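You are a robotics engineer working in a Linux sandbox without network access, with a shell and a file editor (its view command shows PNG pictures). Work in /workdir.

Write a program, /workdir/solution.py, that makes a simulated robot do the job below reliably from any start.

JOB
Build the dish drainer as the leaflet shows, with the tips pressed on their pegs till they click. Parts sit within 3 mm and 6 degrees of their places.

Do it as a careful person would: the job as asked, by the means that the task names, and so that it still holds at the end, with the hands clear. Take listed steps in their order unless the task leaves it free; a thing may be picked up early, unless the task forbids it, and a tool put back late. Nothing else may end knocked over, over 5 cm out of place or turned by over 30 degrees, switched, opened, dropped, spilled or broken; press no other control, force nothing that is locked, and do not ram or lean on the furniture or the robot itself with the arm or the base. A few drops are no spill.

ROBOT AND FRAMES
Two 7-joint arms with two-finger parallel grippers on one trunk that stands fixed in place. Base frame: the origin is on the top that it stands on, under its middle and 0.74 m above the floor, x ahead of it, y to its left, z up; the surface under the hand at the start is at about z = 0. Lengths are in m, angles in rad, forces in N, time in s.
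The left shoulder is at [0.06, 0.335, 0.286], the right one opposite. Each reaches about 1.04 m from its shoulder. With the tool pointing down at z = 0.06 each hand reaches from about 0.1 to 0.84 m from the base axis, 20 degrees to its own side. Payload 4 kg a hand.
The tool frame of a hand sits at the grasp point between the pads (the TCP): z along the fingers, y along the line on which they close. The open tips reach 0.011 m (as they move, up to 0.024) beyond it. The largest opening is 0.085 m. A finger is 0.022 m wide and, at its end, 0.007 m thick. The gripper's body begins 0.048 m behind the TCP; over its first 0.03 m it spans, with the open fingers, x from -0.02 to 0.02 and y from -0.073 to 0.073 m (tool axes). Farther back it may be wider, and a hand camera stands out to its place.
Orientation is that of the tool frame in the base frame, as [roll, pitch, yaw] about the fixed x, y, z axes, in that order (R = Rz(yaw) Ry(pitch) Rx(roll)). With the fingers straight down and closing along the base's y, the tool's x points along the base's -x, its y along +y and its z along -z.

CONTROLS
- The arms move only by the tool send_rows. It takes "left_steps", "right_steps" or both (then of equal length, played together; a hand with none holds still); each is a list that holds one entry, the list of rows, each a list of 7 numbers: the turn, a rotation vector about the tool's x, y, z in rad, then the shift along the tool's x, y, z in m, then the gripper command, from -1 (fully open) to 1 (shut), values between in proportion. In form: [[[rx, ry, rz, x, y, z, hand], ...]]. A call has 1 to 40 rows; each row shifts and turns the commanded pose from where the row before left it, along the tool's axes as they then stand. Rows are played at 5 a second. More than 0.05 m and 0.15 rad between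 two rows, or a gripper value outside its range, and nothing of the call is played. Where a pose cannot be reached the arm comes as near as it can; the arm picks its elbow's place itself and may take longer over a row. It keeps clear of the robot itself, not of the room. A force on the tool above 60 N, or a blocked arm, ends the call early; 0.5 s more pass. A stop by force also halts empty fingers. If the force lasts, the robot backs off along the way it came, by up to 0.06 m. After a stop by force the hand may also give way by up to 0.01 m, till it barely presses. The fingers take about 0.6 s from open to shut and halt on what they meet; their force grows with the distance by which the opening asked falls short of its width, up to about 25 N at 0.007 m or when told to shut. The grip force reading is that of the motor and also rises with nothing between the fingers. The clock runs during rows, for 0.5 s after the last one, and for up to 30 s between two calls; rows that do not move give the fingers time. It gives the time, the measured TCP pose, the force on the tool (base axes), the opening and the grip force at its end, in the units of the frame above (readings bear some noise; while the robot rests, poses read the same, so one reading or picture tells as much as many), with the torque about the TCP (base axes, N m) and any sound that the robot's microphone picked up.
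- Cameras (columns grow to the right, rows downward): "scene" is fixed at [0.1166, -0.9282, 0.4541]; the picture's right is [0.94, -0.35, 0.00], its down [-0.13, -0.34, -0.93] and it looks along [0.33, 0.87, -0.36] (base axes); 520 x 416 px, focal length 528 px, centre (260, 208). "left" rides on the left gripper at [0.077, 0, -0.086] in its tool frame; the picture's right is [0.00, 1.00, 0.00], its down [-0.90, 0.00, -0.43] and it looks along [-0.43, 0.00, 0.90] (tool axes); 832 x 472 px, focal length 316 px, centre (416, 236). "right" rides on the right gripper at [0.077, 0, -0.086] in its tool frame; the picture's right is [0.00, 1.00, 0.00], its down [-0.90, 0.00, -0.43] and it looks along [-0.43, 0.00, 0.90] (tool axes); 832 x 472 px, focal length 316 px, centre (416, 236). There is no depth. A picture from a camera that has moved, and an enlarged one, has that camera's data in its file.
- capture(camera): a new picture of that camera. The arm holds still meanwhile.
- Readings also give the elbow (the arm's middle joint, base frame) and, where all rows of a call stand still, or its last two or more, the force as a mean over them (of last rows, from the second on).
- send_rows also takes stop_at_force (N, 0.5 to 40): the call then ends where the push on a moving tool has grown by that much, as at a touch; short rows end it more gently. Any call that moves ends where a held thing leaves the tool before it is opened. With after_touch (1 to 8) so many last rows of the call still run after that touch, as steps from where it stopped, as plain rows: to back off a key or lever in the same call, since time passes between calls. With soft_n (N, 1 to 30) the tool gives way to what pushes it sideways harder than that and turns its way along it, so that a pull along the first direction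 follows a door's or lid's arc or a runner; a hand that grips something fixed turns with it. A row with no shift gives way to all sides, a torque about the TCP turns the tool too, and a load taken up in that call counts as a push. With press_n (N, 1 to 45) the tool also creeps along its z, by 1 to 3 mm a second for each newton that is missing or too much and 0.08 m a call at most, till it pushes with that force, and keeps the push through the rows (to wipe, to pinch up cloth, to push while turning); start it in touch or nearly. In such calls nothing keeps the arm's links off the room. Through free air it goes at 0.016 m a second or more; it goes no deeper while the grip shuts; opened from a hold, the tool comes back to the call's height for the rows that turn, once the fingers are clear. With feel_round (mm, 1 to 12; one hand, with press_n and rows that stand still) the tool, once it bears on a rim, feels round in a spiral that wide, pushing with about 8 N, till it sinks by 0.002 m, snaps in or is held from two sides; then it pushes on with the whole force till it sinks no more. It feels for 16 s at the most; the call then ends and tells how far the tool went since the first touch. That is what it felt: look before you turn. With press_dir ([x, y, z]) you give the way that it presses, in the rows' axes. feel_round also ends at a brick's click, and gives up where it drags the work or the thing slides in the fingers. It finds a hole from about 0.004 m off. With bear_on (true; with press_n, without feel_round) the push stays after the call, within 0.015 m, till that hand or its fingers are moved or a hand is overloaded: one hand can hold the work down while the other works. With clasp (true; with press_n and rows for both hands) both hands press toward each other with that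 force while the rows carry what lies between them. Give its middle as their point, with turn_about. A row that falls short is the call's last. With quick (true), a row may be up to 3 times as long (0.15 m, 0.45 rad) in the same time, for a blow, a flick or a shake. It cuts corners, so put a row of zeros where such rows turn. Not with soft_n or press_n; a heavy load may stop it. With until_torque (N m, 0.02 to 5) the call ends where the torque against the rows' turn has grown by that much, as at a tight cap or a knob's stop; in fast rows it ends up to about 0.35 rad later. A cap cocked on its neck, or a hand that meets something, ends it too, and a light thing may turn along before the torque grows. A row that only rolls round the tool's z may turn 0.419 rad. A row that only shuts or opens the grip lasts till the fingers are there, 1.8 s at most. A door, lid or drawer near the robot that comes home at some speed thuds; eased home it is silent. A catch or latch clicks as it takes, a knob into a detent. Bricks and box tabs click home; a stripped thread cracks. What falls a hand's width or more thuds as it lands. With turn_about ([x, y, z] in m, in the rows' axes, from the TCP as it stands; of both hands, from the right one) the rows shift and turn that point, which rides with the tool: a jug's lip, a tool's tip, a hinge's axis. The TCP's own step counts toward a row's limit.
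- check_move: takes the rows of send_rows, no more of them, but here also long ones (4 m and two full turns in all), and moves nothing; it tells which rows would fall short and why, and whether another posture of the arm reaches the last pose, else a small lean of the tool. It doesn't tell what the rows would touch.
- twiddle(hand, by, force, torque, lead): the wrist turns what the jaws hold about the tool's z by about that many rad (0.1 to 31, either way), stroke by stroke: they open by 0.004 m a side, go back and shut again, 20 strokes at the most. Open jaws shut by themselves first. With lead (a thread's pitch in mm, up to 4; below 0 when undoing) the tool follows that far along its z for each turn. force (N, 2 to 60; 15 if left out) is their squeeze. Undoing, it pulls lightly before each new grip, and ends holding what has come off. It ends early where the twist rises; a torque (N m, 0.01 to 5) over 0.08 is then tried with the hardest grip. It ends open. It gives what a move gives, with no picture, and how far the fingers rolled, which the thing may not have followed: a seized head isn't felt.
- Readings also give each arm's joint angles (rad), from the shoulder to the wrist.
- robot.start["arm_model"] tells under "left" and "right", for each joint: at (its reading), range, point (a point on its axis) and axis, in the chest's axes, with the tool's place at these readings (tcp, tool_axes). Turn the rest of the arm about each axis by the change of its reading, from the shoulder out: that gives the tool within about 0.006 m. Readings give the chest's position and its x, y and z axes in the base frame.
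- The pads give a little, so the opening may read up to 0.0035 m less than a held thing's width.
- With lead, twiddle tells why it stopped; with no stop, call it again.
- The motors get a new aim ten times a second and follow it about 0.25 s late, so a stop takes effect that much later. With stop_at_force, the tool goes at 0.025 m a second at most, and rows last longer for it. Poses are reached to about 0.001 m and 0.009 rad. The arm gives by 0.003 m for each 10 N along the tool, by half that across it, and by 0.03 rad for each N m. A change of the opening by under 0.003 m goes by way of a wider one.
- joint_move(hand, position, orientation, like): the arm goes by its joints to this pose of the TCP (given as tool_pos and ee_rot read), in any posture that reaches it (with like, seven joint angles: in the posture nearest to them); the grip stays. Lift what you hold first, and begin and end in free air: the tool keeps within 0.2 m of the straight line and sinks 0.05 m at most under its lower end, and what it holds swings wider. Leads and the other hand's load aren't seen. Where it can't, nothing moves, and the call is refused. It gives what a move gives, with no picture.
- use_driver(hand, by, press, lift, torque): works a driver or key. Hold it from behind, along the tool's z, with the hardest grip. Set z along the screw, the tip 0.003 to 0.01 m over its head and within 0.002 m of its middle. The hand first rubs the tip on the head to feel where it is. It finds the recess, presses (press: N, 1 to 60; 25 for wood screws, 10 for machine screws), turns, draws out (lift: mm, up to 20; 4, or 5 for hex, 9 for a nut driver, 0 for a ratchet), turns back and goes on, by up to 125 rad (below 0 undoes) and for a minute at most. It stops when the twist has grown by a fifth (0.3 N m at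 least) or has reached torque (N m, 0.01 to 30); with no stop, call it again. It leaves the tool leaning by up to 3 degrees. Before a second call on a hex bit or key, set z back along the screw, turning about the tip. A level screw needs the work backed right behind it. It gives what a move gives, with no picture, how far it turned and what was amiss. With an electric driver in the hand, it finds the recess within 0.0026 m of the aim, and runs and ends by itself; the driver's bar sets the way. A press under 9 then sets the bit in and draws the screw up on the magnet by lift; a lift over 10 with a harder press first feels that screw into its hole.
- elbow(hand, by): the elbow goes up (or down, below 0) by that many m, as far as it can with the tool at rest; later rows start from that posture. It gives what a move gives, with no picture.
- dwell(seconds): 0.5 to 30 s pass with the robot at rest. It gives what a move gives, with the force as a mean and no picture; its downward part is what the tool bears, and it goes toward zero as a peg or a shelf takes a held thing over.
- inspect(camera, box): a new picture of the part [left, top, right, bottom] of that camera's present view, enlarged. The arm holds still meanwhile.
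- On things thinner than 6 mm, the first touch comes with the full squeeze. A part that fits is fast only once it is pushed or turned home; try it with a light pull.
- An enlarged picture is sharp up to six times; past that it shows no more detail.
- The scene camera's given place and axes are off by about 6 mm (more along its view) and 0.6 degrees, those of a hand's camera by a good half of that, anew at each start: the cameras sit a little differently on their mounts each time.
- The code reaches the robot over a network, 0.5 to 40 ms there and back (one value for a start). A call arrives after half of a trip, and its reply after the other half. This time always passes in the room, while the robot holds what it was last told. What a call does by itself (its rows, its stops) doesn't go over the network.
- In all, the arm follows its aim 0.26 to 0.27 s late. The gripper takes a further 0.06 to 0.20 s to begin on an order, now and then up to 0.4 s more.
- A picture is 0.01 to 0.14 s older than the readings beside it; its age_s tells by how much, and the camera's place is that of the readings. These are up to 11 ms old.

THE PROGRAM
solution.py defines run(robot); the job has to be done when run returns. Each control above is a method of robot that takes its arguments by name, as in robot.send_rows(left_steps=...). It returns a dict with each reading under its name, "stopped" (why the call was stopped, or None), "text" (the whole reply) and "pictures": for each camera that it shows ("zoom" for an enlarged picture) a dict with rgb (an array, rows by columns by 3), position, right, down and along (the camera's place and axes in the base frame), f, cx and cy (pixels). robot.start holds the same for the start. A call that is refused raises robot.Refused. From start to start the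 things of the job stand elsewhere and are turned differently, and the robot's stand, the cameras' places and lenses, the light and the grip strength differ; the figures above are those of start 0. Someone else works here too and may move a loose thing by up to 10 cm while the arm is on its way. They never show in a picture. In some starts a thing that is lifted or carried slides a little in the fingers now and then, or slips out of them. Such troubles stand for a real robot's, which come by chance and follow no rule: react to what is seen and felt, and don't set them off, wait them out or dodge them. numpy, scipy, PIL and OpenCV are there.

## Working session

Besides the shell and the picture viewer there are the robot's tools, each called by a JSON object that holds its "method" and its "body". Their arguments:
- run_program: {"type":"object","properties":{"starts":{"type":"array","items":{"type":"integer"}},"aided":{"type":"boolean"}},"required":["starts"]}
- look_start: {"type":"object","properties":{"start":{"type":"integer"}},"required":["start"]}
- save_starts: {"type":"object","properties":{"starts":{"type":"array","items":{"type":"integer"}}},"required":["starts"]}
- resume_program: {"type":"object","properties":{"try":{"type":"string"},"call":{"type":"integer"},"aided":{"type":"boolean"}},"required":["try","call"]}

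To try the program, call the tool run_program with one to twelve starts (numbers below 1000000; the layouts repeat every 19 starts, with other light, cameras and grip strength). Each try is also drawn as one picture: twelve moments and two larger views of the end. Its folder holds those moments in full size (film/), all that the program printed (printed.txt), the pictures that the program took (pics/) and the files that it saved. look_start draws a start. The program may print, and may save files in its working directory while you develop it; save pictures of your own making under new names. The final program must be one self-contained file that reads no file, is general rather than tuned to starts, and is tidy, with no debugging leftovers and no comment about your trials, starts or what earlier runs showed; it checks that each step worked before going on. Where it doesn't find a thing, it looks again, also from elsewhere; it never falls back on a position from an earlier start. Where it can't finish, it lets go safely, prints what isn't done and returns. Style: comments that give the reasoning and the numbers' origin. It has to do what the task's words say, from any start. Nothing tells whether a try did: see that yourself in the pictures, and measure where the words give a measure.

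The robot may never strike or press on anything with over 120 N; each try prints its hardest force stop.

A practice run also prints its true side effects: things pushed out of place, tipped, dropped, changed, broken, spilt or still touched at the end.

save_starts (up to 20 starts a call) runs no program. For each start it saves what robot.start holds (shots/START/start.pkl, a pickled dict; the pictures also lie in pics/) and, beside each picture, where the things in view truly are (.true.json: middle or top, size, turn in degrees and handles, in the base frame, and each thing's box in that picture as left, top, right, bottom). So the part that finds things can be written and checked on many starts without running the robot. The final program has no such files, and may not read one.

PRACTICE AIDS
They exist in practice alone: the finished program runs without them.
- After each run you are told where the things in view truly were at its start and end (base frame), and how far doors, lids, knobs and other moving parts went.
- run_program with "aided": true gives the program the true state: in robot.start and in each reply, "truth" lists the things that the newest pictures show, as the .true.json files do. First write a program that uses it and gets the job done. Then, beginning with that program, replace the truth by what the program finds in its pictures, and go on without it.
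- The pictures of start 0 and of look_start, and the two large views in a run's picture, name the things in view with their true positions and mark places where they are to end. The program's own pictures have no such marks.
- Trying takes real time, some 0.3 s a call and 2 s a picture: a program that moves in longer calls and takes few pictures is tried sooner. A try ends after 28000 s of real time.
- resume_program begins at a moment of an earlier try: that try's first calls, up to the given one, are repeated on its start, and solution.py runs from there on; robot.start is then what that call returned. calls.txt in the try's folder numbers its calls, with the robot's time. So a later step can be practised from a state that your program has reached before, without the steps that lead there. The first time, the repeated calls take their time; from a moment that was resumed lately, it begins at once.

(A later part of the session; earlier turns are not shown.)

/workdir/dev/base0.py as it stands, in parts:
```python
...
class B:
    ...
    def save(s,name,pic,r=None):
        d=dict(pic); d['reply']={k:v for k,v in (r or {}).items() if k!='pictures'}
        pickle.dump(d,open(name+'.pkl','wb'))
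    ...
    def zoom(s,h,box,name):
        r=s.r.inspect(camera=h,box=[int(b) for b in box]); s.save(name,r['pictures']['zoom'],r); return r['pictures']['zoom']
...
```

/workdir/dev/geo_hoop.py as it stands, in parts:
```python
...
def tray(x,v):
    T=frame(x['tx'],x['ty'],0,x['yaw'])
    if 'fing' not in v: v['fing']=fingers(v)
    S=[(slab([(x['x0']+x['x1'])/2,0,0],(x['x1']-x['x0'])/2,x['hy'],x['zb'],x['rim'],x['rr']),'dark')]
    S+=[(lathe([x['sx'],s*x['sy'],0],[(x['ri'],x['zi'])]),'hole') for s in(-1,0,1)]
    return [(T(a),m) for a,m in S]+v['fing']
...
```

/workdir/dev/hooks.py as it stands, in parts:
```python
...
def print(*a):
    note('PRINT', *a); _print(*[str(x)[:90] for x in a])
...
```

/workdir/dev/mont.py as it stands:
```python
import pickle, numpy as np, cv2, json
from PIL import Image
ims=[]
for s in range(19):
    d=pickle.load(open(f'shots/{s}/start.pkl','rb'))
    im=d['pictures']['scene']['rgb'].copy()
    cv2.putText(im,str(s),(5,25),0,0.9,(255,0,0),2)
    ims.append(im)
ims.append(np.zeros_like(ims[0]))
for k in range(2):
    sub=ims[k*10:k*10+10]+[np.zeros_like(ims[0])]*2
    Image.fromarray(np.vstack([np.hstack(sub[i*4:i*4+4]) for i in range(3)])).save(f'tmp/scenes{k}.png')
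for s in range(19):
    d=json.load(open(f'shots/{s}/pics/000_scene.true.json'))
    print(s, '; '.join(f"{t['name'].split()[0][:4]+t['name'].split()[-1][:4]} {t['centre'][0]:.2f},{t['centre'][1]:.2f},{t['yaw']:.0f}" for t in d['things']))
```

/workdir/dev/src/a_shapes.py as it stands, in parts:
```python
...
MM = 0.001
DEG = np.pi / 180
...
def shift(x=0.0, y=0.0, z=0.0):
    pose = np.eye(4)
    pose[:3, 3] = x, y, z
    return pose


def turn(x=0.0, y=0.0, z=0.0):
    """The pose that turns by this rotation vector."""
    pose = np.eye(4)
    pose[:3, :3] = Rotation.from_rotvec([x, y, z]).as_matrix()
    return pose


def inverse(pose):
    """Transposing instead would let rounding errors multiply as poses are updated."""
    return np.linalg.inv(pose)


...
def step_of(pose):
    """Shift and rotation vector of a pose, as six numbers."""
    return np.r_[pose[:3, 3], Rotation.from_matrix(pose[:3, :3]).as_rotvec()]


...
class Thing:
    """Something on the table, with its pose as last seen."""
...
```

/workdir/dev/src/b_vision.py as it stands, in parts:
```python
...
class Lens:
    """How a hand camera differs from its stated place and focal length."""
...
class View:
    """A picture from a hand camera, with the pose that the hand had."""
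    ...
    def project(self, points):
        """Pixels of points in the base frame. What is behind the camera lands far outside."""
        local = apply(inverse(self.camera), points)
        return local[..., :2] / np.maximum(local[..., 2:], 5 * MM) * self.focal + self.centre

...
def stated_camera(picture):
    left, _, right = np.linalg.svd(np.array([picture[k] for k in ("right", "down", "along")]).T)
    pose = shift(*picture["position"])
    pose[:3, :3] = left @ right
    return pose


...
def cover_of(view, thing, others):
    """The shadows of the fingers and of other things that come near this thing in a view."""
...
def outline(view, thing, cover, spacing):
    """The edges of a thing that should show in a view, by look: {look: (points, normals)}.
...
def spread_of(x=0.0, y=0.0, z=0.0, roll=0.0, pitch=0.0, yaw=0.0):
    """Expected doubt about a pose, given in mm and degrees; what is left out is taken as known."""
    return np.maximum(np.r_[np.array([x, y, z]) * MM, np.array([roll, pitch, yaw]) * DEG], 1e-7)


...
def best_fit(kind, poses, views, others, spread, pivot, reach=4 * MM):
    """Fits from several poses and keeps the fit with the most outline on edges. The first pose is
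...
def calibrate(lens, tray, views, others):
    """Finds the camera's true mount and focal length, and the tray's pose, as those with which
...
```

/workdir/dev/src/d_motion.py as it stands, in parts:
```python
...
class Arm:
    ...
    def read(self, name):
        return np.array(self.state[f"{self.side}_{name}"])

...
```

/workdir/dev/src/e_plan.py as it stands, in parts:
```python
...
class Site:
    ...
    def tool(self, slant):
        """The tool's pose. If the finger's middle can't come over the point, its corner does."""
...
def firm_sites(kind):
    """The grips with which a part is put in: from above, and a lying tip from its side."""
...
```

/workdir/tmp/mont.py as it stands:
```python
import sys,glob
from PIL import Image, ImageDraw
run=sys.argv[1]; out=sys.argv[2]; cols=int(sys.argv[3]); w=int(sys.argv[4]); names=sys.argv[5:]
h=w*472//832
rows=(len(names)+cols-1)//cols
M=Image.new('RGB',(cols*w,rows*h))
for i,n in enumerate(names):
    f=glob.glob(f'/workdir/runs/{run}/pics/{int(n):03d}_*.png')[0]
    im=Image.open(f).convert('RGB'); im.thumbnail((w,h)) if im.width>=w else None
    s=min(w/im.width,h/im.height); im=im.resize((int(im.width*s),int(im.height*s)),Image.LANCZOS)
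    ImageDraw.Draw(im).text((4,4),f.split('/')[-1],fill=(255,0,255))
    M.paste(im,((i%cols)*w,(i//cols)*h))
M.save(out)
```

View /workdir/tmp/m1.png

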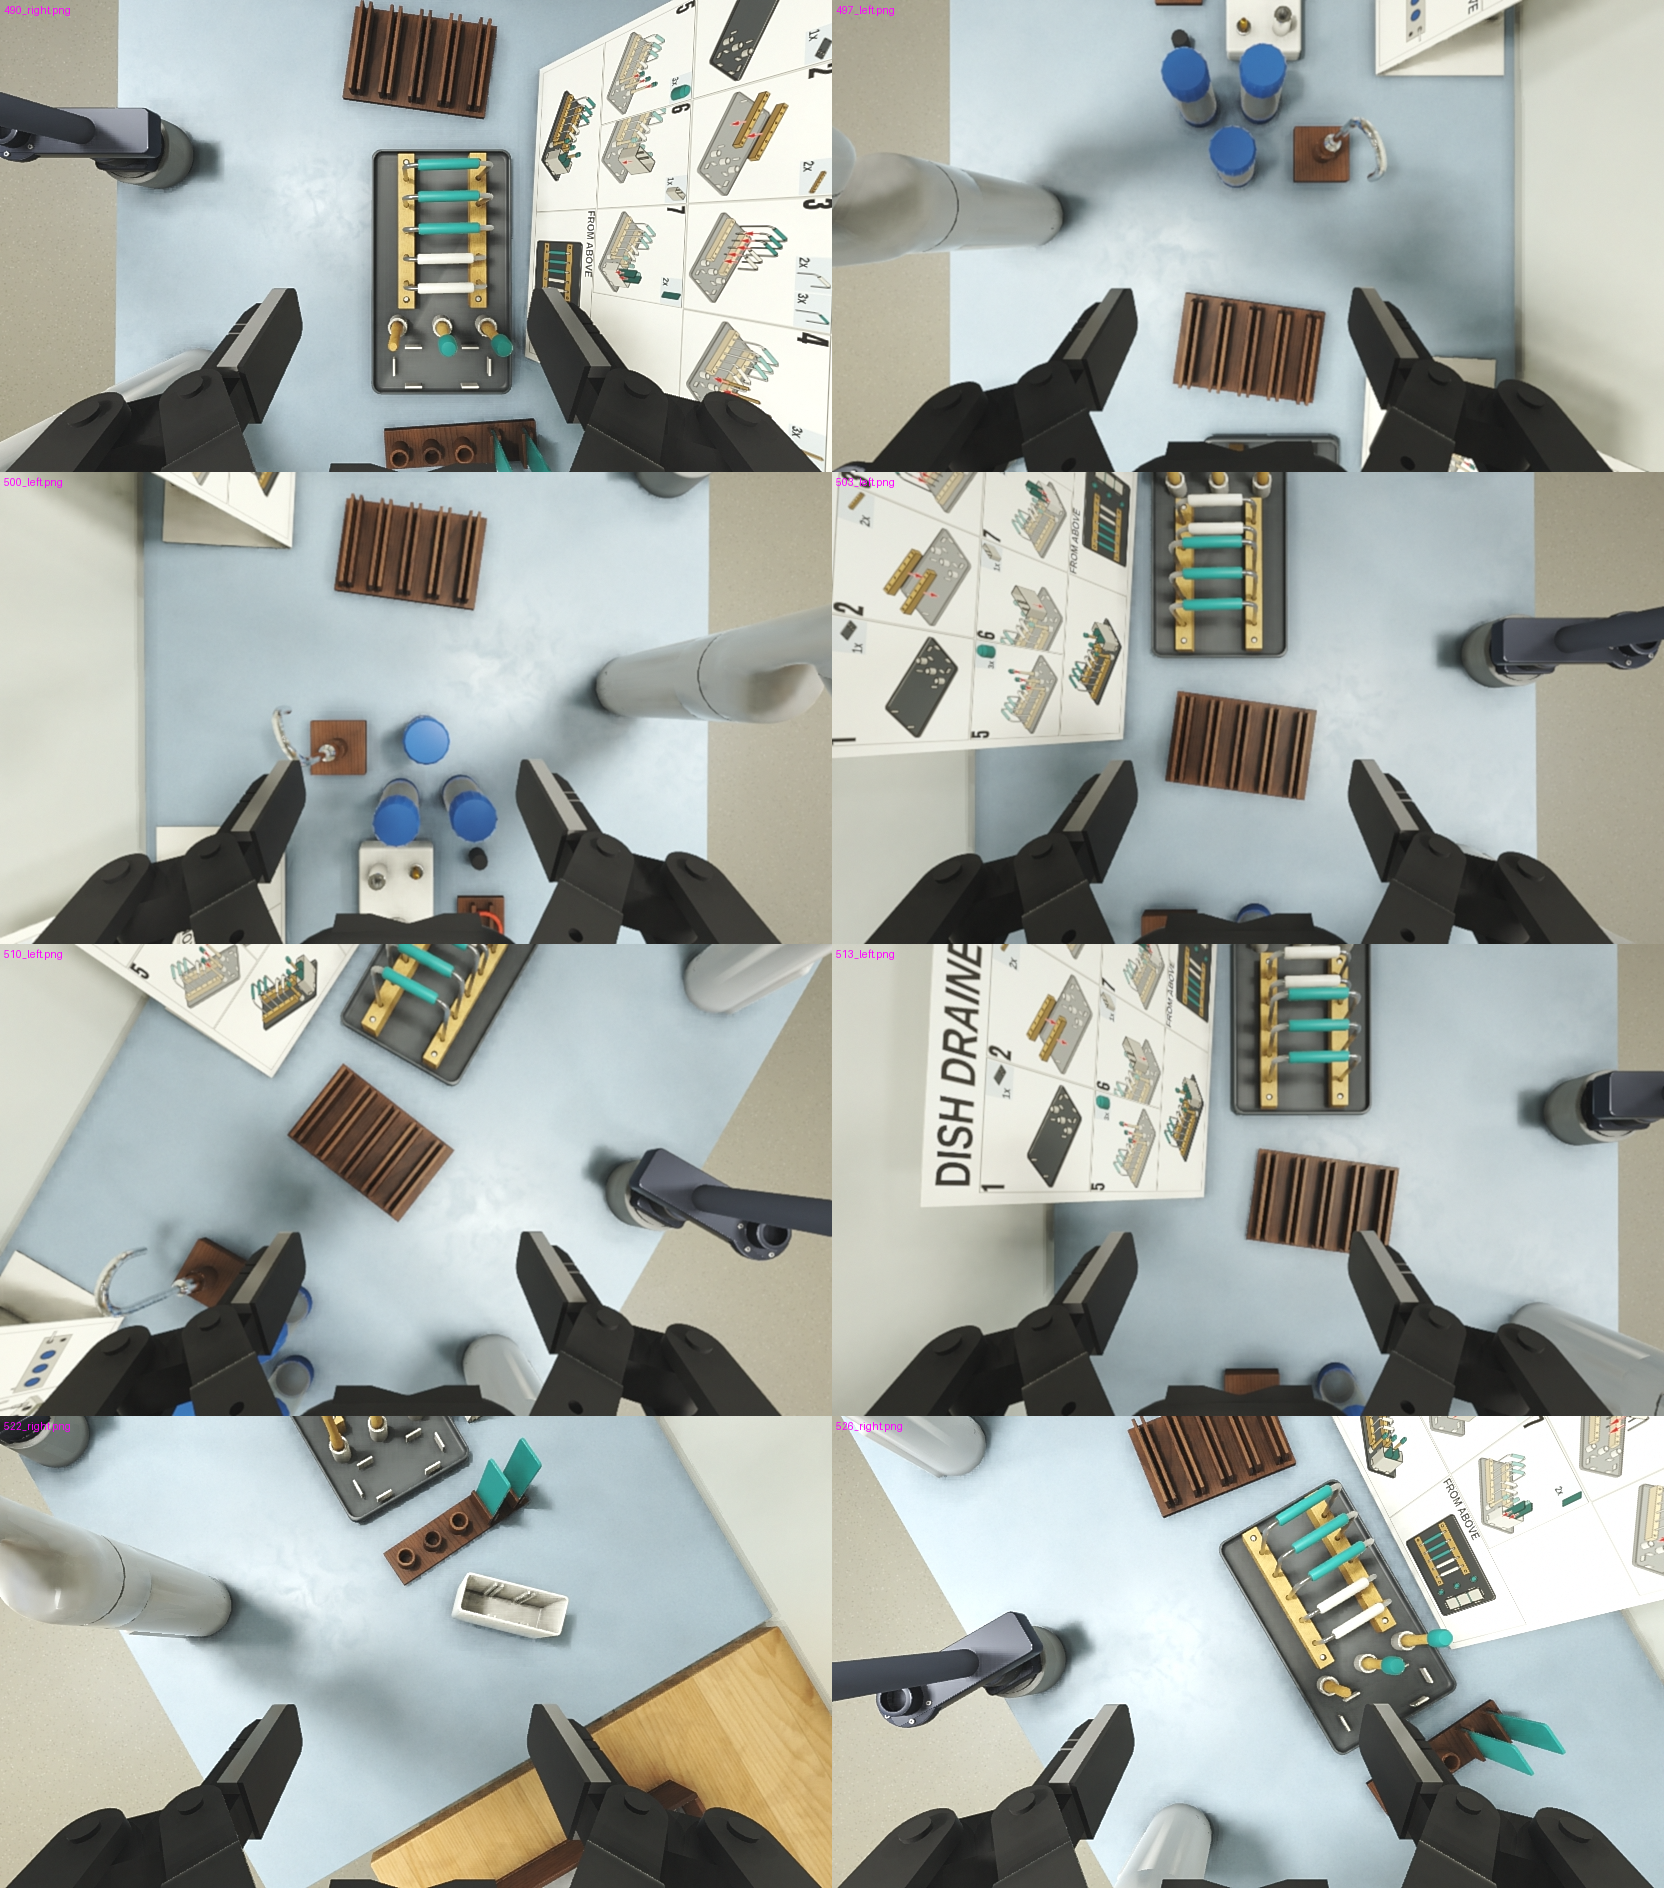

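```bash
cd /workdir; python tmp/mont.py 028_start184 tmp/m1.png 3 640 635 644 650 653 657 660 663 674 677 694 712 731 744 759 777 793 800 803 924 934 937; ls runs/028_start185/pics | grep png | sort -n | tail -50 | tr '\n' ' '; echo;  ls runs/028_start181/pics | grep png | sort -n | head -110 | tr '\n' ' '
```

```text
450_zoom.png 453_zoom.png 459_right.png 463_zoom.png 473_zoom.png 476_zoom.png 482_right.png 486_zoom.png 495_zoom.png 500_right.png 501_zoom.png 504_zoom.png 508_right.png 511_right.png 514_zoom.png 523_zoom.png 527_right.png 528_zoom.png 532_zoom.png 536_right.png 539_right.png 542_zoom.png 553_right.png 557_zoom.png 569_right.png 572_zoom.png 575_zoom.png 588_right.png 591_zoom.png 604_right.png 607_zoom.png 618_right.png 621_zoom.png 636_right.png 646_right.png 649_right.png 652_right.png 656_zoom.png 659_zoom.png 662_zoom.png 666_right.png 667_zoom.png 672_zoom.png 676_right.png 679_right.png 682_zoom.png 690_zoom.png 694_zoom.png 697_right.png 700_zoom.png 
000_left.png 000_right.png 000_scene.png 010_left.png 014_left.png 017_left.png 025_right.png 029_right.png 032_right.png 037_right.png 041_right.png 044_right.png 048_right.png 055_left.png 058_left.png 062_left.png 069_zoom.png 072_zoom.png 076_zoom.png 079_zoom.png 085_zoom.png 089_zoom.png 092_zoom.png 096_zoom.png 101_zoom.png 105_left.png 111_left.png 115_left.png 125_zoom.png 132_zoom.png 136_zoom.png 148_right.png 151_right.png 156_right.png 160_right.png 164_right.png 167_right.png 171_right.png 175_right.png 178_zoom.png 182_right.png 185_right.png 189_right.png 193_right.png 196_right.png 199_zoom.png 205_right.png 209_right.png 212_right.png 218_left.png 222_left.png 225_left.png 231_right.png 234_right.png 238_right.png 242_right.png 245_right.png 248_right.png 253_right.png 256_right.png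 259_right.png 263_right.png 266_right.png 270_zoom.png 274_zoom.png 278_zoom.png 285_right.png 289_zoom.png 300_left.png 303_left.png 315_left.png 318_left.png 330_left.png 333_left.png 345_left.png 348_left.png 359_left.png 362_left.png 375_left.png 378_zoom.png 393_left.png 401_left.png 404_left.png 407_left.png 412_left.png 415_left.png 418_left.png 422_left.png 427_left.png 434_left.png 437_left.png 445_zoom.png 449_left.png 450_zoom.png 454_zoom.png 458_left.png 461_left.png 465_zoom.png 475_zoom.png 479_left.png 480_zoom.png 484_zoom.png 488_left.png 491_left.png 495_zoom.png 505_zoom.png 509_left.png 510_zoom.png 514_zoom.png 518_left.png 
```

View /workdir/tmp/m1.png

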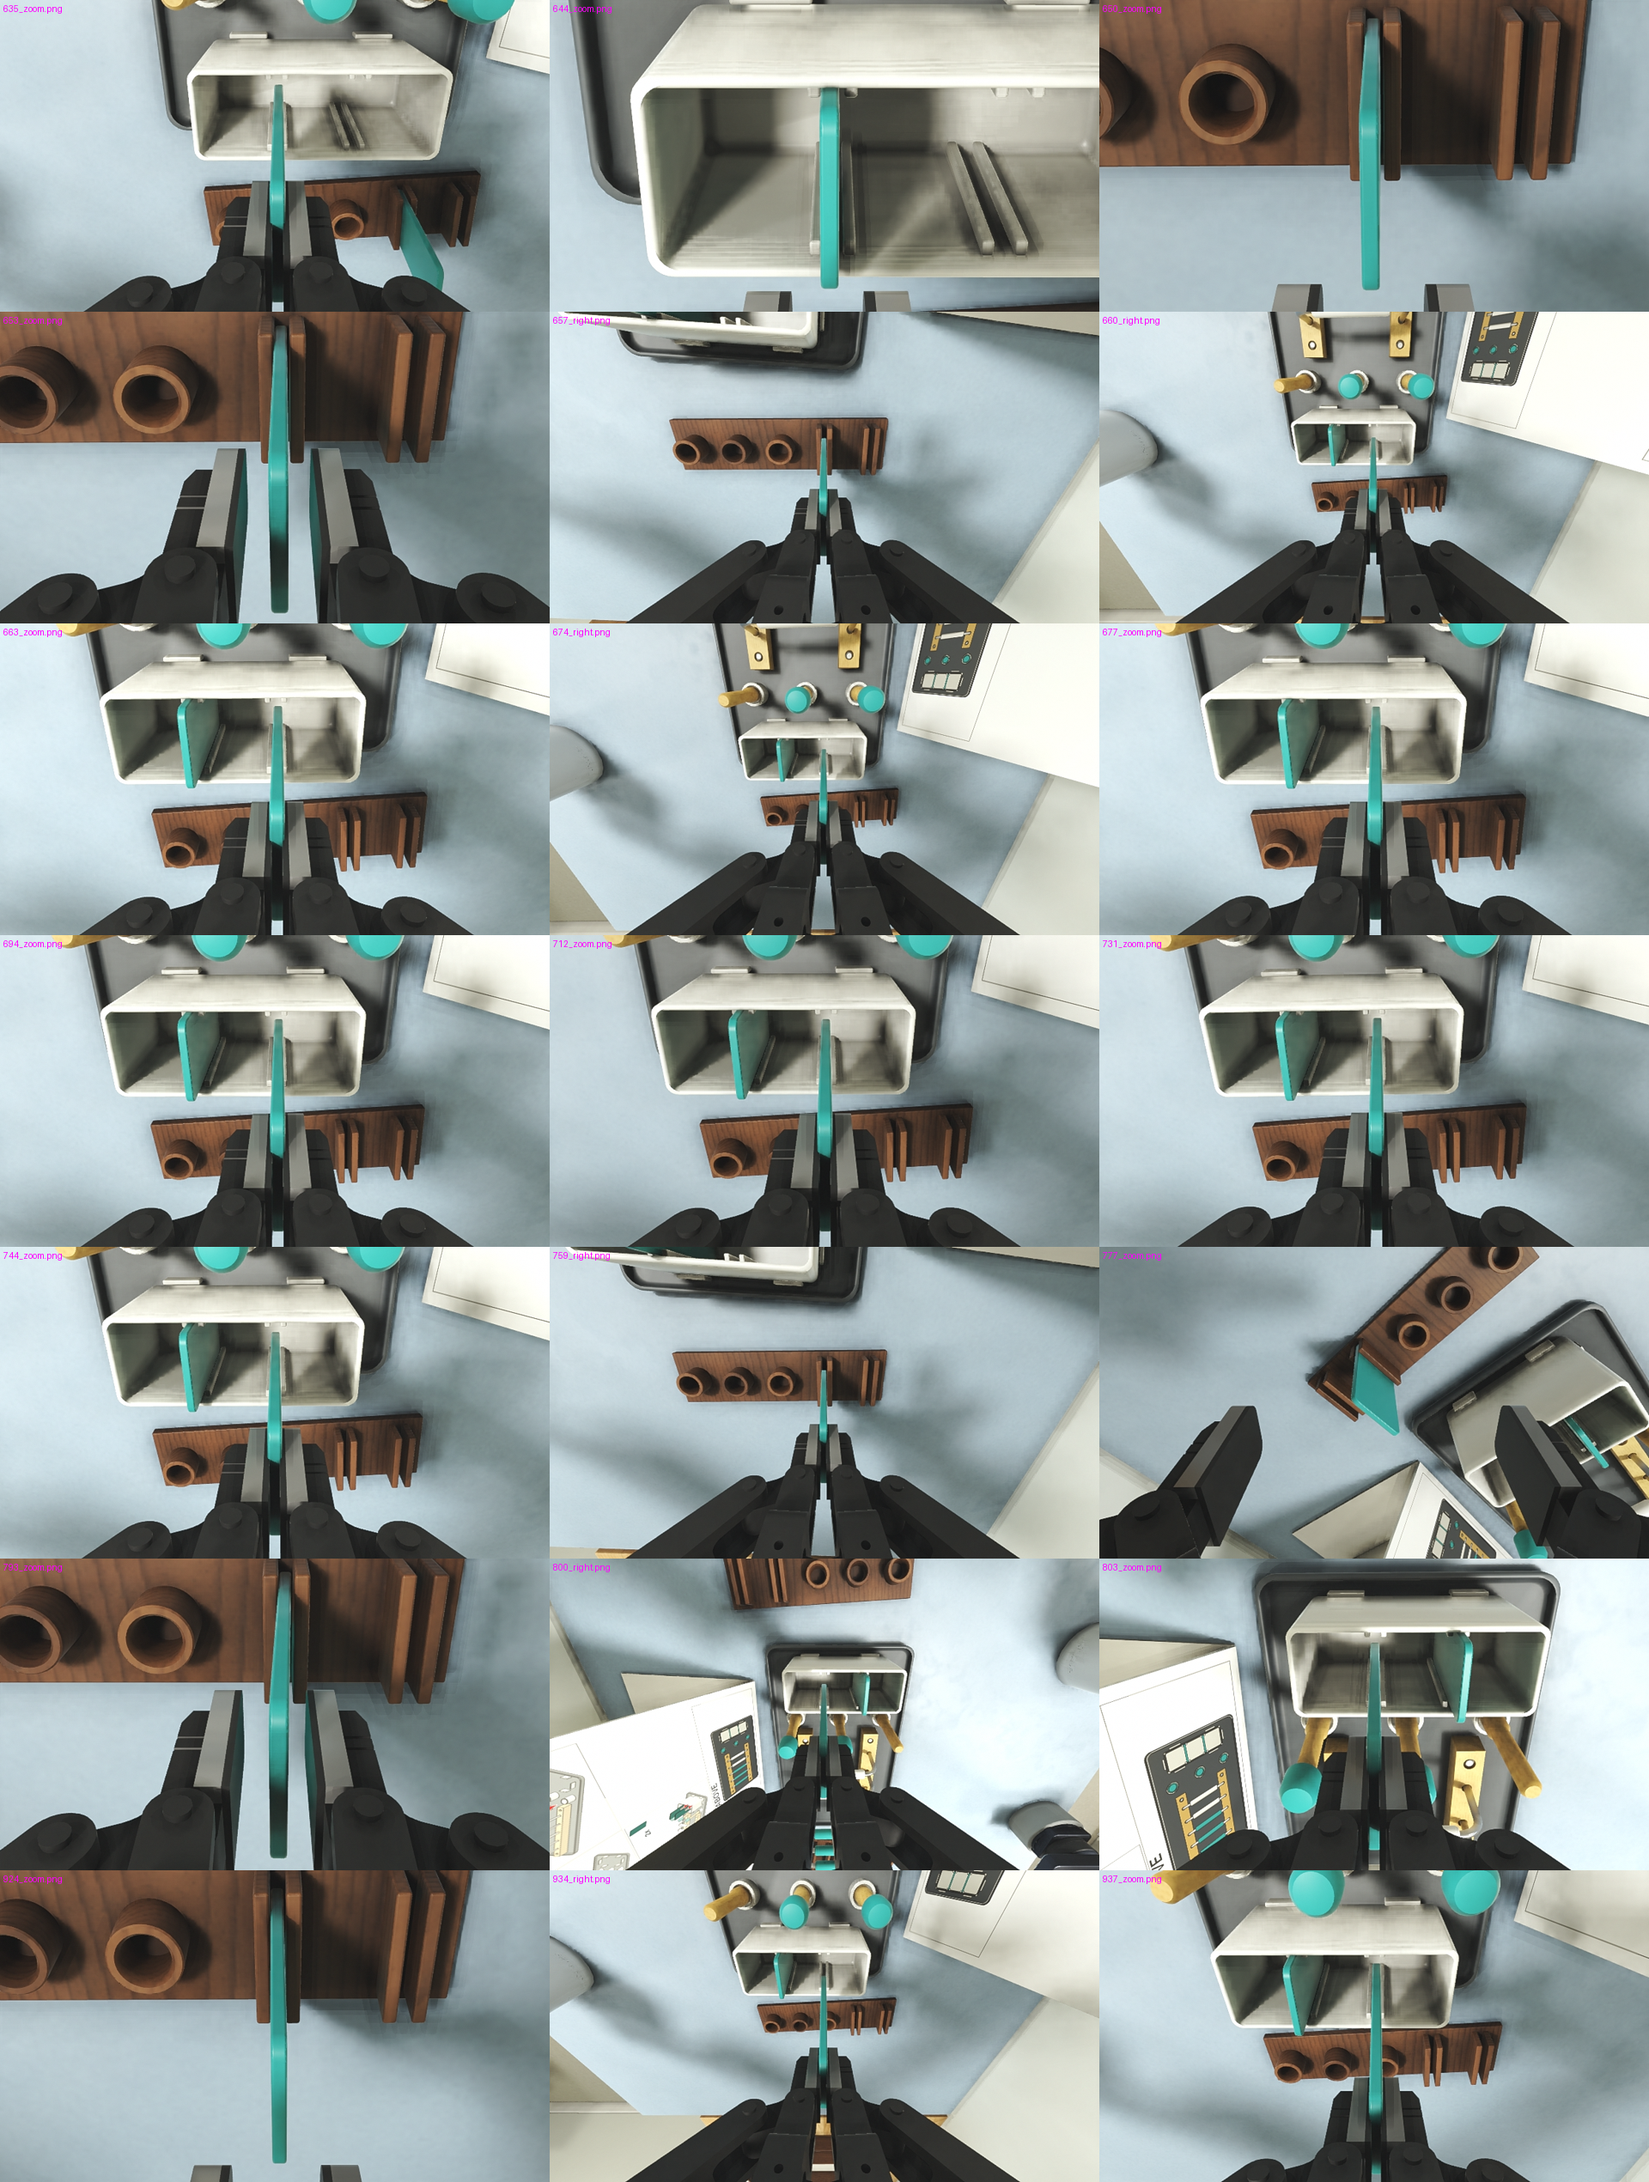

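```bash
cd /workdir/runs; python - <<'EOF'
for run,a,b in (('028_start184',570,700),('028_start185',490,600)):
    L=[l.split() for l in open(run+'/calls.txt')]
    prev=0;out=[]
    for l in L:
        n,t=int(l[0]),float(l[1])
        if a<=n<=b: out.append(f"{n}:{l[3][:4]}{t-prev:.1f}" if l[3]=='send_rows' else ('\n' if l[3]=='capture' else '')+f"[{n}{l[3][:4]}]")
        prev=t
    print(run,' '.join(out).replace('send',''))
EOF
cat 028_start184/pics/663_zoom.json; cd ..; python tmp/mont.py 028_start185 tmp/m1.png 3 640 514 523 528 532 539 542 557 572 575 591 607 621 672 682 690
```

```text
028_start184 [570insp] 571:1.3 [572chec] 573:4.5 
[574capt] [575insp] 576:2.2 577:0.9 578:2.8 [579insp] 580:1.1 581:2.0 582:0.7 
[583capt] [584chec] 585:3.3 
[586capt] 587:2.1 588:0.7 [589insp] 590:1.0 591:0.9 592:0.9 593:2.4 594:5.9 595:1.6 596:1.1 597:1.7 [598insp] 599:1.2 [600chec] 601:2.3 
[602capt] [603insp] 604:2.2 605:2.7 [606insp] 607:1.3 608:2.2 609:0.7 
[610capt] [611chec] 612:2.5 
[613capt] 614:2.1 615:0.7 [616insp] 617:1.0 618:2.1 619:6.2 620:1.0 621:1.8 622:1.0 623:1.7 624:0.9 625:1.7 626:5.2 
[627capt] 628:1.9 629:0.7 [630insp] 631:1.0 632:2.1 633:6.2 634:1.0 635:1.7 636:0.8 637:1.0 638:1.7 639:0.8 640:1.1 641:1.7 642:5.1 
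[643capt] 644:1.7 645:0.7 [646insp] 647:1.0 648:0.9 649:1.0 650:2.1 651:6.4 652:1.0 653:1.7 654:0.8 655:1.1 656:1.7 657:0.7 658:1.1 659:1.7 660:5.2 
[661capt] 662:1.7 663:0.7 [664insp] 665:1.0 666:1.0 667:0.9 668:2.1 669:6.1 670:1.2 671:1.8 672:0.7 673:1.1 674:1.7 675:0.7 676:1.1 677:1.7 678:5.1 
[679capt] 680:1.8 681:0.7 [682insp] 683:1.0 684:1.9 685:6.1 686:1.7 687:1.1 688:1.7 689:1.2 690:1.7 691:5.0 
[692capt] 693:1.9 694:0.7 [695insp] 696:1.0 697:0.9 698:1.0 699:2.1 700:6.1
028_start185 
[490capt] [491chec] 492:2.6 
[493capt] 494:2.2 495:0.8 [496insp] 497:1.1 498:0.9 499:2.2 500:6.2 501:1.8 502:0.9 503:1.8 504:0.9 505:1.8 506:5.0 
[507capt] 508:1.7 509:0.8 [510insp] 511:1.0 512:1.0 513:1.0 514:2.1 515:6.2 516:1.8 517:1.1 518:1.7 519:0.8 520:1.7 521:5.0 
[522capt] 523:1.8 524:0.7 [525insp] 526:1.0 527:1.0 [528insp] 529:1.1 530:0.9 531:1.0 532:2.1 533:1.1 534:1.7 535:1.2 536:1.7 537:1.1 538:1.8 539:2.6 
[540capt] 541:1.7 542:0.8 [543insp] 544:1.1 545:2.1 546:6.0 547:1.1 548:1.8 549:0.8 550:1.1 551:1.7 552:0.8 553:1.3 554:1.7 555:5.2 
[556capt] 557:1.8 558:0.7 [559insp] 560:1.0 561:2.2 562:6.1 563:1.8 564:1.3 565:1.8 566:1.3 567:1.7 568:5.2 
[569capt] 570:1.8 571:0.7 [572insp] 573:1.0 574:1.0 575:0.9 576:2.2 577:6.2 578:1.4 579:1.8 580:1.0 581:1.8 582:1.0 583:1.8 584:5.2 [585chec] 586:2.4 
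[587capt] 588:1.2 589:0.9 590:3.8 591:1.1 592:1.8 593:1.6 [594chec] 595:3.2 
[596capt] [597chec] 598:5.3 
[599capt] [600chec]
{"position": [0.4353, -0.2271, 0.2729], "right": [1.0, -0.0039, 0.0041], "down": [-0.0053, -0.9001, 0.4357], "along": [0.0019, -0.4357, -0.9001], "f": 588.2, "cx": 422.5, "cy": 210.0, "age_s": 0.015}
```

View /workdir/tmp/m1.png

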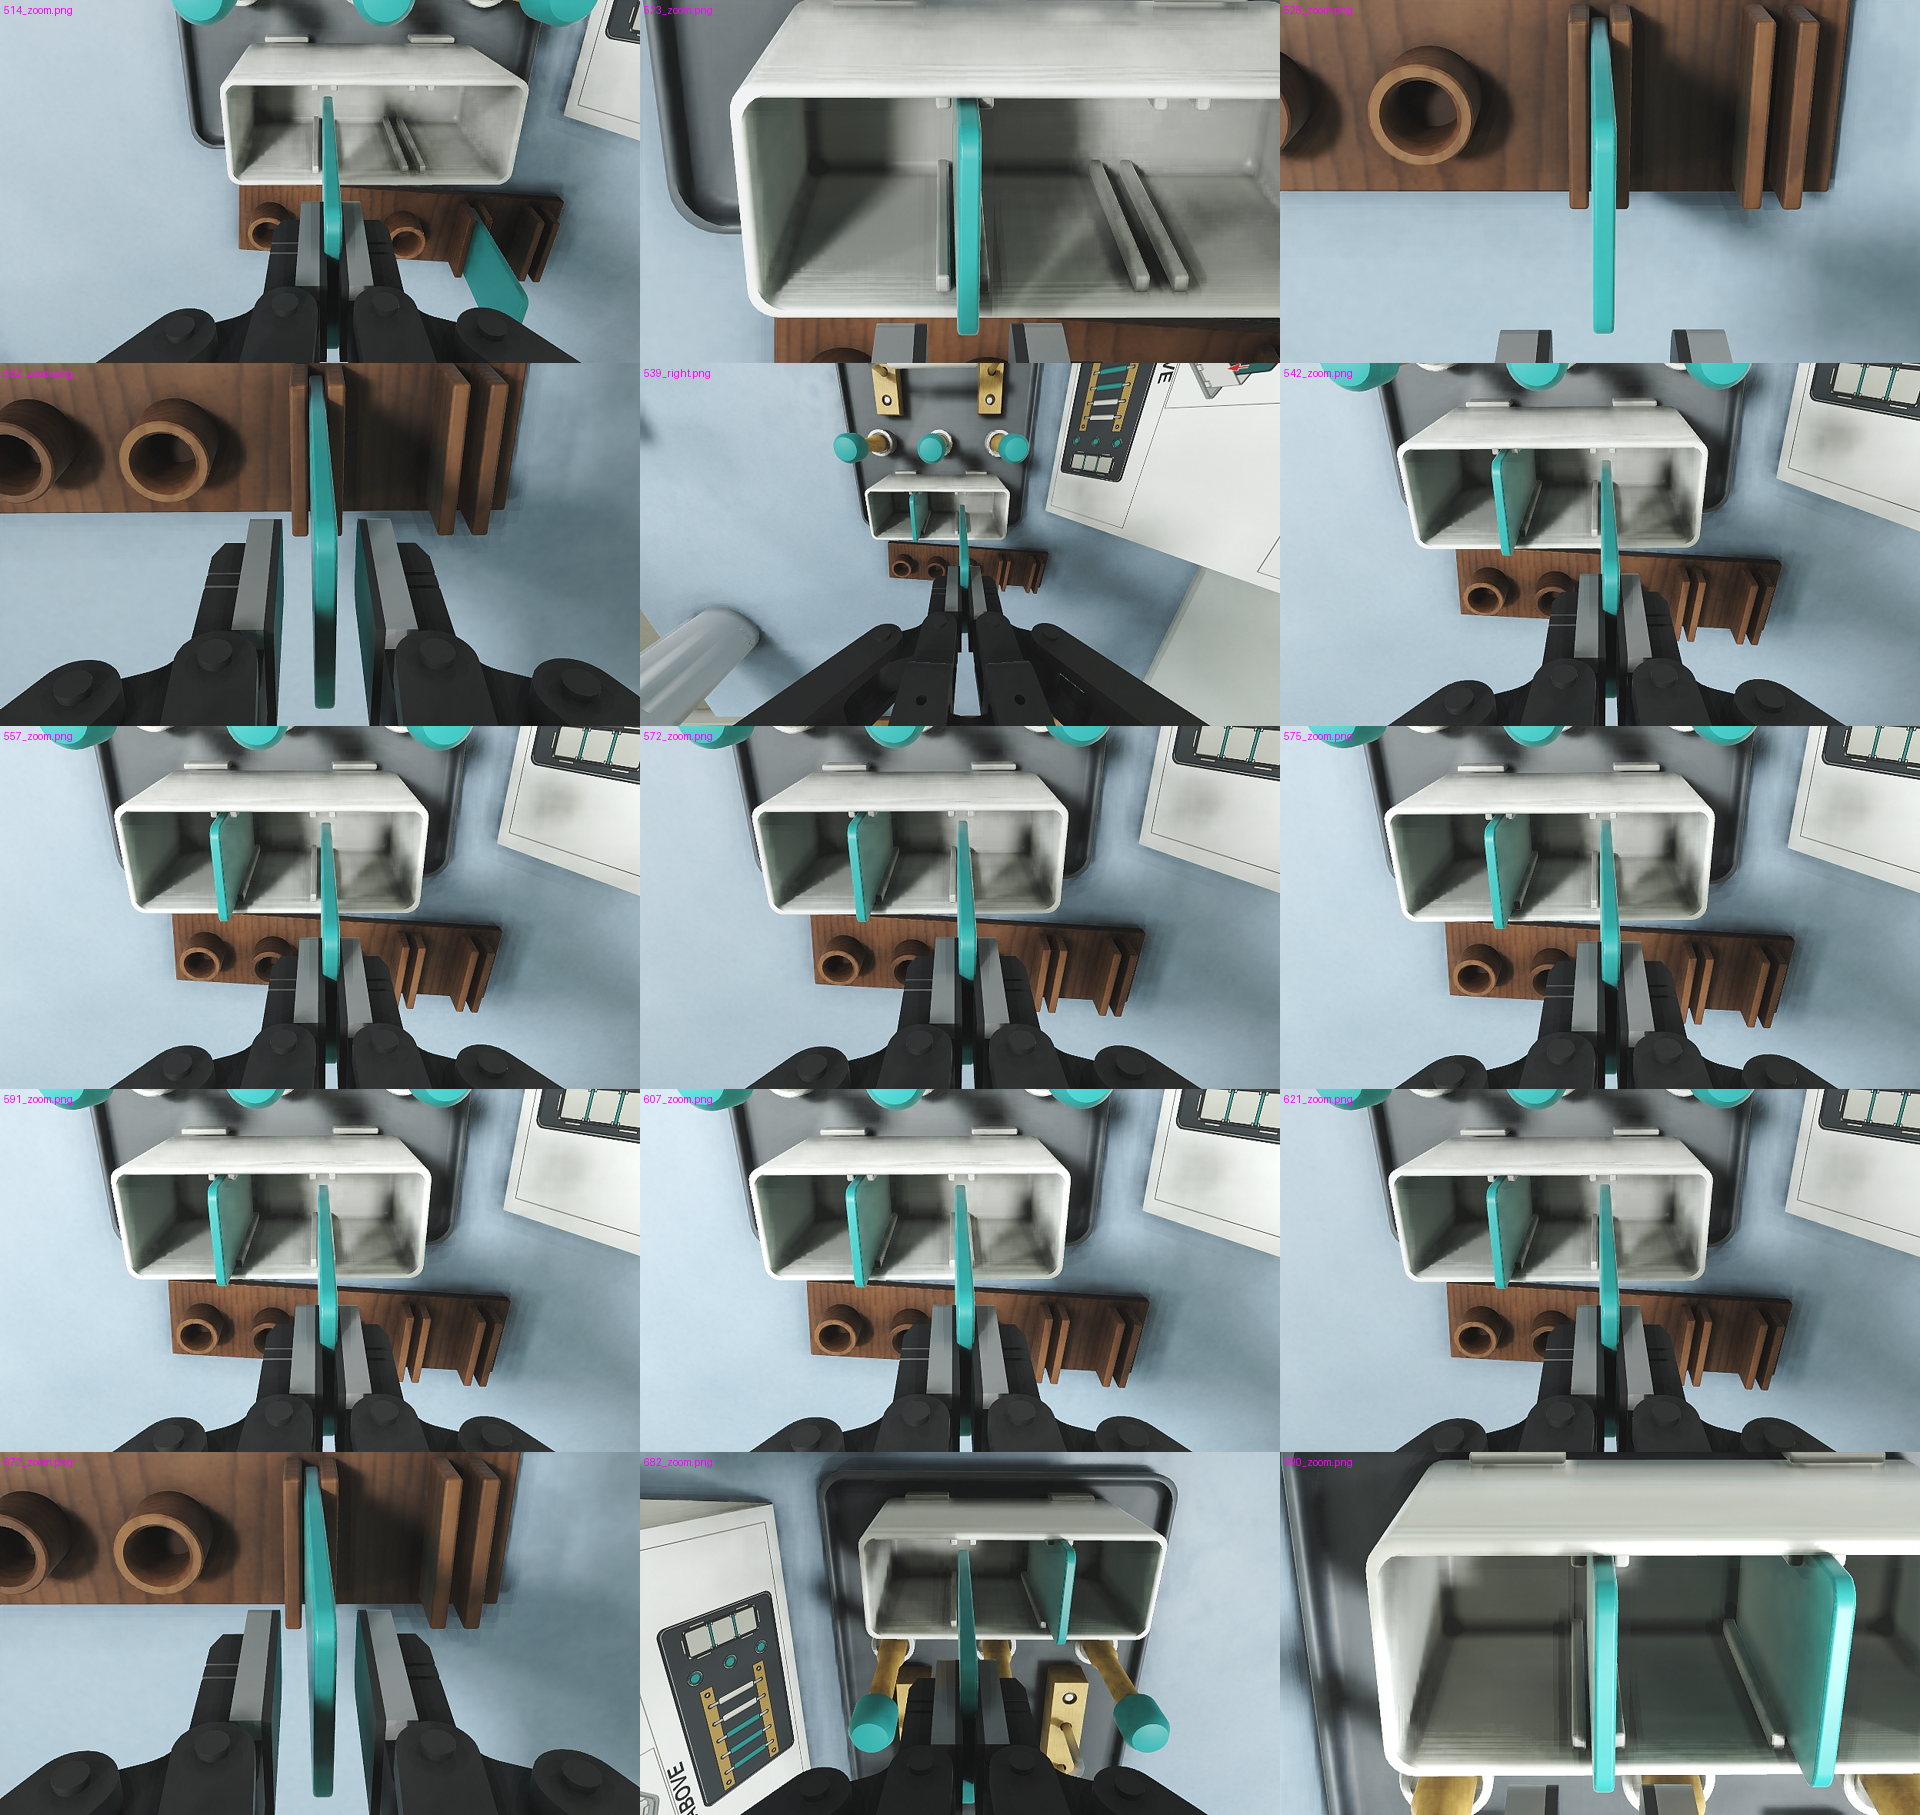

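```bash
cd /workdir/tmp; cat > rep.py <<'EOF'
import json,glob,sys,types
import numpy as np
from PIL import Image
src=''.join(l for f in sorted(glob.glob('/workdir/dev/src/*.py')) for l in open(f) if not l.rstrip().endswith('# LOG'))
exec(compile(src,'src','exec'))
np.set_printoptions(suppress=True,precision=2,linewidth=200)
def pp(pose): return np.r_[pose[:3,3]*1000, Rotation.from_matrix(pose[:3,:3]).as_euler('xyz')/DEG]
MOUNT=np.eye(4); MOUNT[:3,3]=[0.077,0,-0.086]; a=np.arctan2(0.4357,0.9001)
MOUNT[:3,:3]=np.array([[0,1,0],[-np.cos(a),0,-np.sin(a)],[-np.sin(a),0,np.cos(a)]]).T
def pic(run,n):
    f=glob.glob(f'/workdir/runs/{run}/pics/{n:03d}_*.png')[0]
    d=json.load(open(f[:-3]+'json')); d['rgb']=np.array(Image.open(f).convert('RGB')); return d
def view(run,n,lens,opening):
    p=pic(run,n); return View(p,lens,stated_camera(p)@inverse(MOUNT),opening)
def draw(v,things,out,scale=2):
    im=cv2.resize(v.rgb.astype(np.uint8),None,fx=scale,fy=scale,interpolation=cv2.INTER_CUBIC)
    for t,c in things:
        for look,(p,n) in outline(v,t,cover_of(v,t,[]),1.5).items():
            for x,y in (v.project(p)+0.5)*scale-0.5: cv2.circle(im,(int(round(x)),int(round(y))),0,c,-1)
    Image.fromarray(im).save(out)
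EOF
cat > r1.py <<'EOF'
exec(open('rep.py').read())
for run,cal,tr,seq in (('028_start184',(36,40,43,47),(0.415,-0.17),[(632,1),(635,0),None,(660,1),(663,0),(674,1),(677,0),(691,1),(694,0),None,(800,1),(803,0),(815,1),(818,0),None,(934,1),(937,0)]),('028_start185',None,(0.415,0.03),[(511,1),(514,0),None,(539,1),(542,0),(553,1),(557,0),(569,1),(572,0),None,(679,1),(682,0)])):
    if cal is None:
        z=sorted(int(f.split('/')[-1].split('_')[0]) for f in glob.glob(f'/workdir/runs/{run}/pics/*zoom.png')); cal=z[:4]
    lens=Lens(); tray=Thing('tray',shift(*tr)@turn(z=-89.5*DEG))
    print(run,cal,calibrate(lens,tray,[view(run,n,lens,0.085) for n in cal],[]),pp(tray.pose),step_of(lens.offset)*1000)
    site=firm_sites('divider')[0]
    held=inverse(site.tool(0))
    for s in seq:
        if s is None: held=inverse(site.tool(0)); print(); continue
        n,search=s
        v=view(run,n,lens,0.004); believed=v.tool@held; pads=site.frame
        starts=[believed]+([believed@shift(z=-3*MM)] if search else [])
        pose,share,length=best_fit('divider edge-on',starts,[v],[],spread_of(2,0.7,2,0.7,3.5,0.7)*(1 if search else .6),pads,(16 if search else 4)*MM)
        held=inverse(v.tool)@pose
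        nominal=v.tool@inverse(site.tool(0))
        print(n,step_of(inverse(nominal@pads)@pose@pads)*[1e3,1e3,1e3,57.3,57.3,57.3],round(share,2),'foot',pp(pose)[:3])
        if n in (663,542): draw(v,[(Thing('divider',pose),(255,0,0)),(Thing('divider',nominal),(255,255,0))],f'd{n}.png')
EOF
python r1.py
```

```text
028_start184 (36, 40, 43, 47) 0.8332046332046332 [ 414.95 -169.87   -0.01    0.     -0.    -90.11] [ 0.63  1.48  2.51  3.67 -1.33  3.66]
632 [-0.   -0.21  0.07  0.07  0.03  0.02] 0.95 foot [ 392.81 -305.25  128.97]
635 [-0.11 -0.26  0.14  0.08  0.02 -0.13] 0.81 foot [ 394.03 -305.17   98.11]

660 [ 0.12 -0.22 -0.09  0.04 -0.09  0.03] 0.93 foot [ 434.53 -305.36  128.65]
663 [-0.05 -0.23  0.03  0.07 -0.11 -0.13] 0.81 foot [ 435.57 -304.2    97.31]
674 [ 0.1  -0.29  0.02 -0.   -0.08 -0.14] 0.92 foot [ 435.66 -304.47  121.42]
677 [ 0.02 -0.27  0.11  0.06 -0.02 -0.26] 0.81 foot [ 435.37 -304.77   95.73]
691 [ 0.15 -0.31  0.14  0.03  0.02 -0.21] 0.81 foot [ 436.18 -304.32  119.34]
694 [-0.02 -0.26  0.22  0.05 -0.01 -0.24] 0.8 foot [ 437.63 -305.04   95.77]

800 [-1.84 -0.03 -2.15  0.15 -1.75 -0.05] 0.83 foot [ 435.56 -306.31  125.45]
803 [-2.03  0.06 -2.04  0.19 -2.07  0.12] 0.63 foot [ 435.41 -303.47   92.79]
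815 [-2.19  0.06 -2.    0.17 -2.08  0.17] 0.8 foot [ 434.28 -304.94  116.32]
818 [-2.32  0.11 -1.84  0.23 -2.24  0.25] 0.66 foot [ 435.74 -303.02   95.26]

934 [-2.74 -0.22  0.2   0.12 11.63 -0.03] 0.99 foot [ 436.48 -306.04  128.57]
937 [-2.87 -0.21  0.44 -0.03 11.81 -0.1 ] 0.84 foot [ 437.6  -303.56   96.14]
028_start185 [36, 40, 43, 47] 0.8380414312617702 [414.82  29.75  -0.01   0.    -0.   -90.06] [-2.54  2.62  1.29  0.48  6.15  1.05]
511 [ 0.31  0.09  0.15 -0.05 -1.13 -0.04] 0.78 foot [ 392.02 -106.45  128.42]
514 [ 0.5   0.22  0.56 -0.09 -0.88 -0.06] 0.91 foot [ 395.17 -106.21   96.11]

539 [-0.88  0.01 -0.35 -0.03  0.68  0.09] 0.81 foot [ 436.41 -103.56  127.58]
542 [-1.17  0.1  -0.42 -0.1   0.54 -0.02] 0.78 foot [ 436.87 -105.63   96.16]
553 [-1.63  0.01 -0.72 -0.01  0.12  0.11] 0.8 foot [ 435.56 -105.19  119.03]
557 [-1.91  0.05 -0.81 -0.05 -0.05 -0.04] 0.76 foot [ 437.24 -106.44   95.86]
569 [-2.25 -0.03 -1.07 -0.01 -0.5   0.05] 0.8 foot [ 436.41 -105.65  120.22]
572 [-2.38  0.06 -1.1  -0.06 -0.43  0.03] 0.74 foot [ 436.25 -106.2    95.37]

679 [-0.51  0.23  0.   -0.01 -0.38 -0.45] 0.9 foot [ 436.6  -106.14  127.84]
682 [-0.5   0.21 -0.02 -0.02 -0.39 -0.51] 0.86 foot [ 435.53 -107.22   97.46]
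```

```bash
cd /workdir/runs; for d in 022_* 023_* 024_*; do echo -n "$d: "; awk '/^divider/{p=1} /inspect/{p=0} p && (/^divider/ || /sink (3|-2) / || /stuck/)' $d/log.txt | sed -E 's/  sink (-?[0-9]+) [0-9.]+ -> \[[^]]* ([-0-9.]+) *\] \[.* ([-0-9.]+) *\]/\2(\3N)/' | tr '\n' ' ' | cut -c1-220; echo; done
```

```text
022_start141: divider 1 4.(-0.3N) 0.8(0.6N) divider 2 3.88(0.4N) 1.08(1.4N) 

022_start142: divider 1 2.24(0.3N) 0.84(1.3N) divider 2 70.77(0.1N)   stuck !! 70.47(-0.2N)   stuck !! 3.57(-1.8N) 0.87(0.6N) 

022_start143: divider 1 2.02(-0.3N) 0.22(1.6N) divider 2 1.78(0.1N) 0.48(-0.2N) 

022_start144: divider 1 4.13(-0.5N) 0.23(0.3N) divider 2 1.48(0.3N) 1.38(0.N) 

022_start145: divider 1 3.16(0.N) 0.46(-0.8N) divider 2 4.3(-0.3N) 0.4(0.2N) 

022_start146: divider 1 2.96(0.1N) 0.26(0.N) divider 2 3.43(0.N) 0.23(0.4N) 

022_start147: divider 1 1.02(-0.6N) 0.82(-0.3N) divider 2 55.22(6.1N)   stuck !! 56.62(1.3N)   stuck !! 56.52(2.2N)   stuck !! 53.69(1.8N)   stuck !! 53.59(2.6N)   stuck !! 52.79(2.N)   stuck !! 52.15(1.4N)   stuck !! 51.66(3.N)   stu

022_start148: divider 1 1.76(-0.2N) 0.26(0.9N) divider 2 4.21(-0.6N) 0.62(0.1N) 

022_start149: divider 1 3.31(0.6N) 0.71(0.5N) 2.34(-0.5N) 0.24(1.7N) divider 2 3.8(1.N) 3.8(0.7N)   stuck !! 3.7(3.7N) 3.79(1.7N)   stuck !! 3.6(3.N) 3.69(0.4N)   stuck !! 4.87(-0.1N)   stuck !! 0.27(4.7N) 0.37(1.N) 1.87(0.6N) -0.03(-

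022_start150: divider 1 4.26(-1.N) 0.96(0.8N) divider 2 1.52(0.2N) 0.72(0.5N) 

022_start151: divider 1 2.75(2.N) 0.25(0.7N) divider 2 3.39(0.N) 0.39(0.6N) 

022_start152: divider 1 5.09(0.2N)   stuck !! 0.59(4.5N) 0.59(1.3N) divider 2 3.54(0.6N) 0.84(0.6N) 

023_start153: divider 1 3.66(-1.1N) 0.16(0.3N) divider 2 2.14(0.3N) 0.04(0.4N) 

023_start154: divider 1 1.13(-1.1N) 0.63(-0.2N) divider 2 1.72(-1.1N) 0.62(0.7N) 

023_start155: divider 1 1.56(0.2N) 0.66(0.1N) divider 2 1.86(0.3N) 0.66(0.1N) 

023_start156: divider 1 3.79(-0.8N) 0.2(1.1N) divider 2 1.51(-0.9N) 0.31(-0.1N) 

023_start157: divider 1 2.45(-0.4N) 0.85(0.N) divider 2 71.29(0.3N)   stuck !! 71.09(1.4N)   stuck !! 71.1(1.9N)   stuck !! 70.26(0.5N)   stuck !! 70.26(1.4N)   stuck !! 70.17(0.8N)   stuck !! 68.49(0.2N)   stuck !! 68.39(0.9N)   stuc

023_start158: divider 1 1.23(-0.5N) 0.83(0.6N) divider 2 3.74(-0.2N) 0.94(0.8N) 

023_start159: divider 1 1.12(0.1N) 0.12(1.N) divider 2 3.53(0.3N) 0.43(0.4N) 

023_start160: divider 1 4.37(-0.5N) 0.87(0.7N) divider 2 3.62(1.1N) 1.51(-0.1N) 

023_start161: divider 1 4.33(-0.2N) 0.24(1.1N) divider 2 2.36(-0.4N) 0.46(0.N) 

023_start162: divider 1 4.22(-0.9N) 0.42(-0.3N) divider 2 3.72(-0.3N) 0.82(-0.9N) 

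023_start163: divider 1 3.54(-0.1N) -1.26(-0.4N) divider 2 3.82(-0.3N) 0.22(0.7N) 

023_start164: divider 1 2.74(0.N) 0.64(0.N) divider 2 5.43(0.2N)   stuck !! 0.63(3.7N) 0.63(0.9N) 

024_start165: divider 1 1.18(-0.4N) 0.48(0.6N) divider 2 3.99(-0.1N) 0.69(0.7N) 

024_start166: divider 1 1.61(-0.1N) 0.61(-0.4N) divider 2 3.27(-0.4N) 0.27(1.1N) 

024_start167: divider 1 1.59(0.5N) 0.19(-0.1N) divider 2 2.19(0.5N) 1.09(0.2N) 

024_start168: 
024_start169: divider 1 4.(0.1N) 0.3(0.N) divider 2 3.57(0.2N) 0.47(0.8N) 

024_start170: divider 1 0.97(0.7N) -0.03(1.2N) divider 2 2.65(0.3N) 0.45(0.7N) 

024_start172: divider 1 1.47(0.9N) 0.67(0.N) divider 2 1.16(-0.4N) 0.66(-1.3N) 

024_start173: divider 1 3.78(0.1N) 0.68(0.9N) divider 2 3.38(-0.5N) 0.78(0.N) 
```

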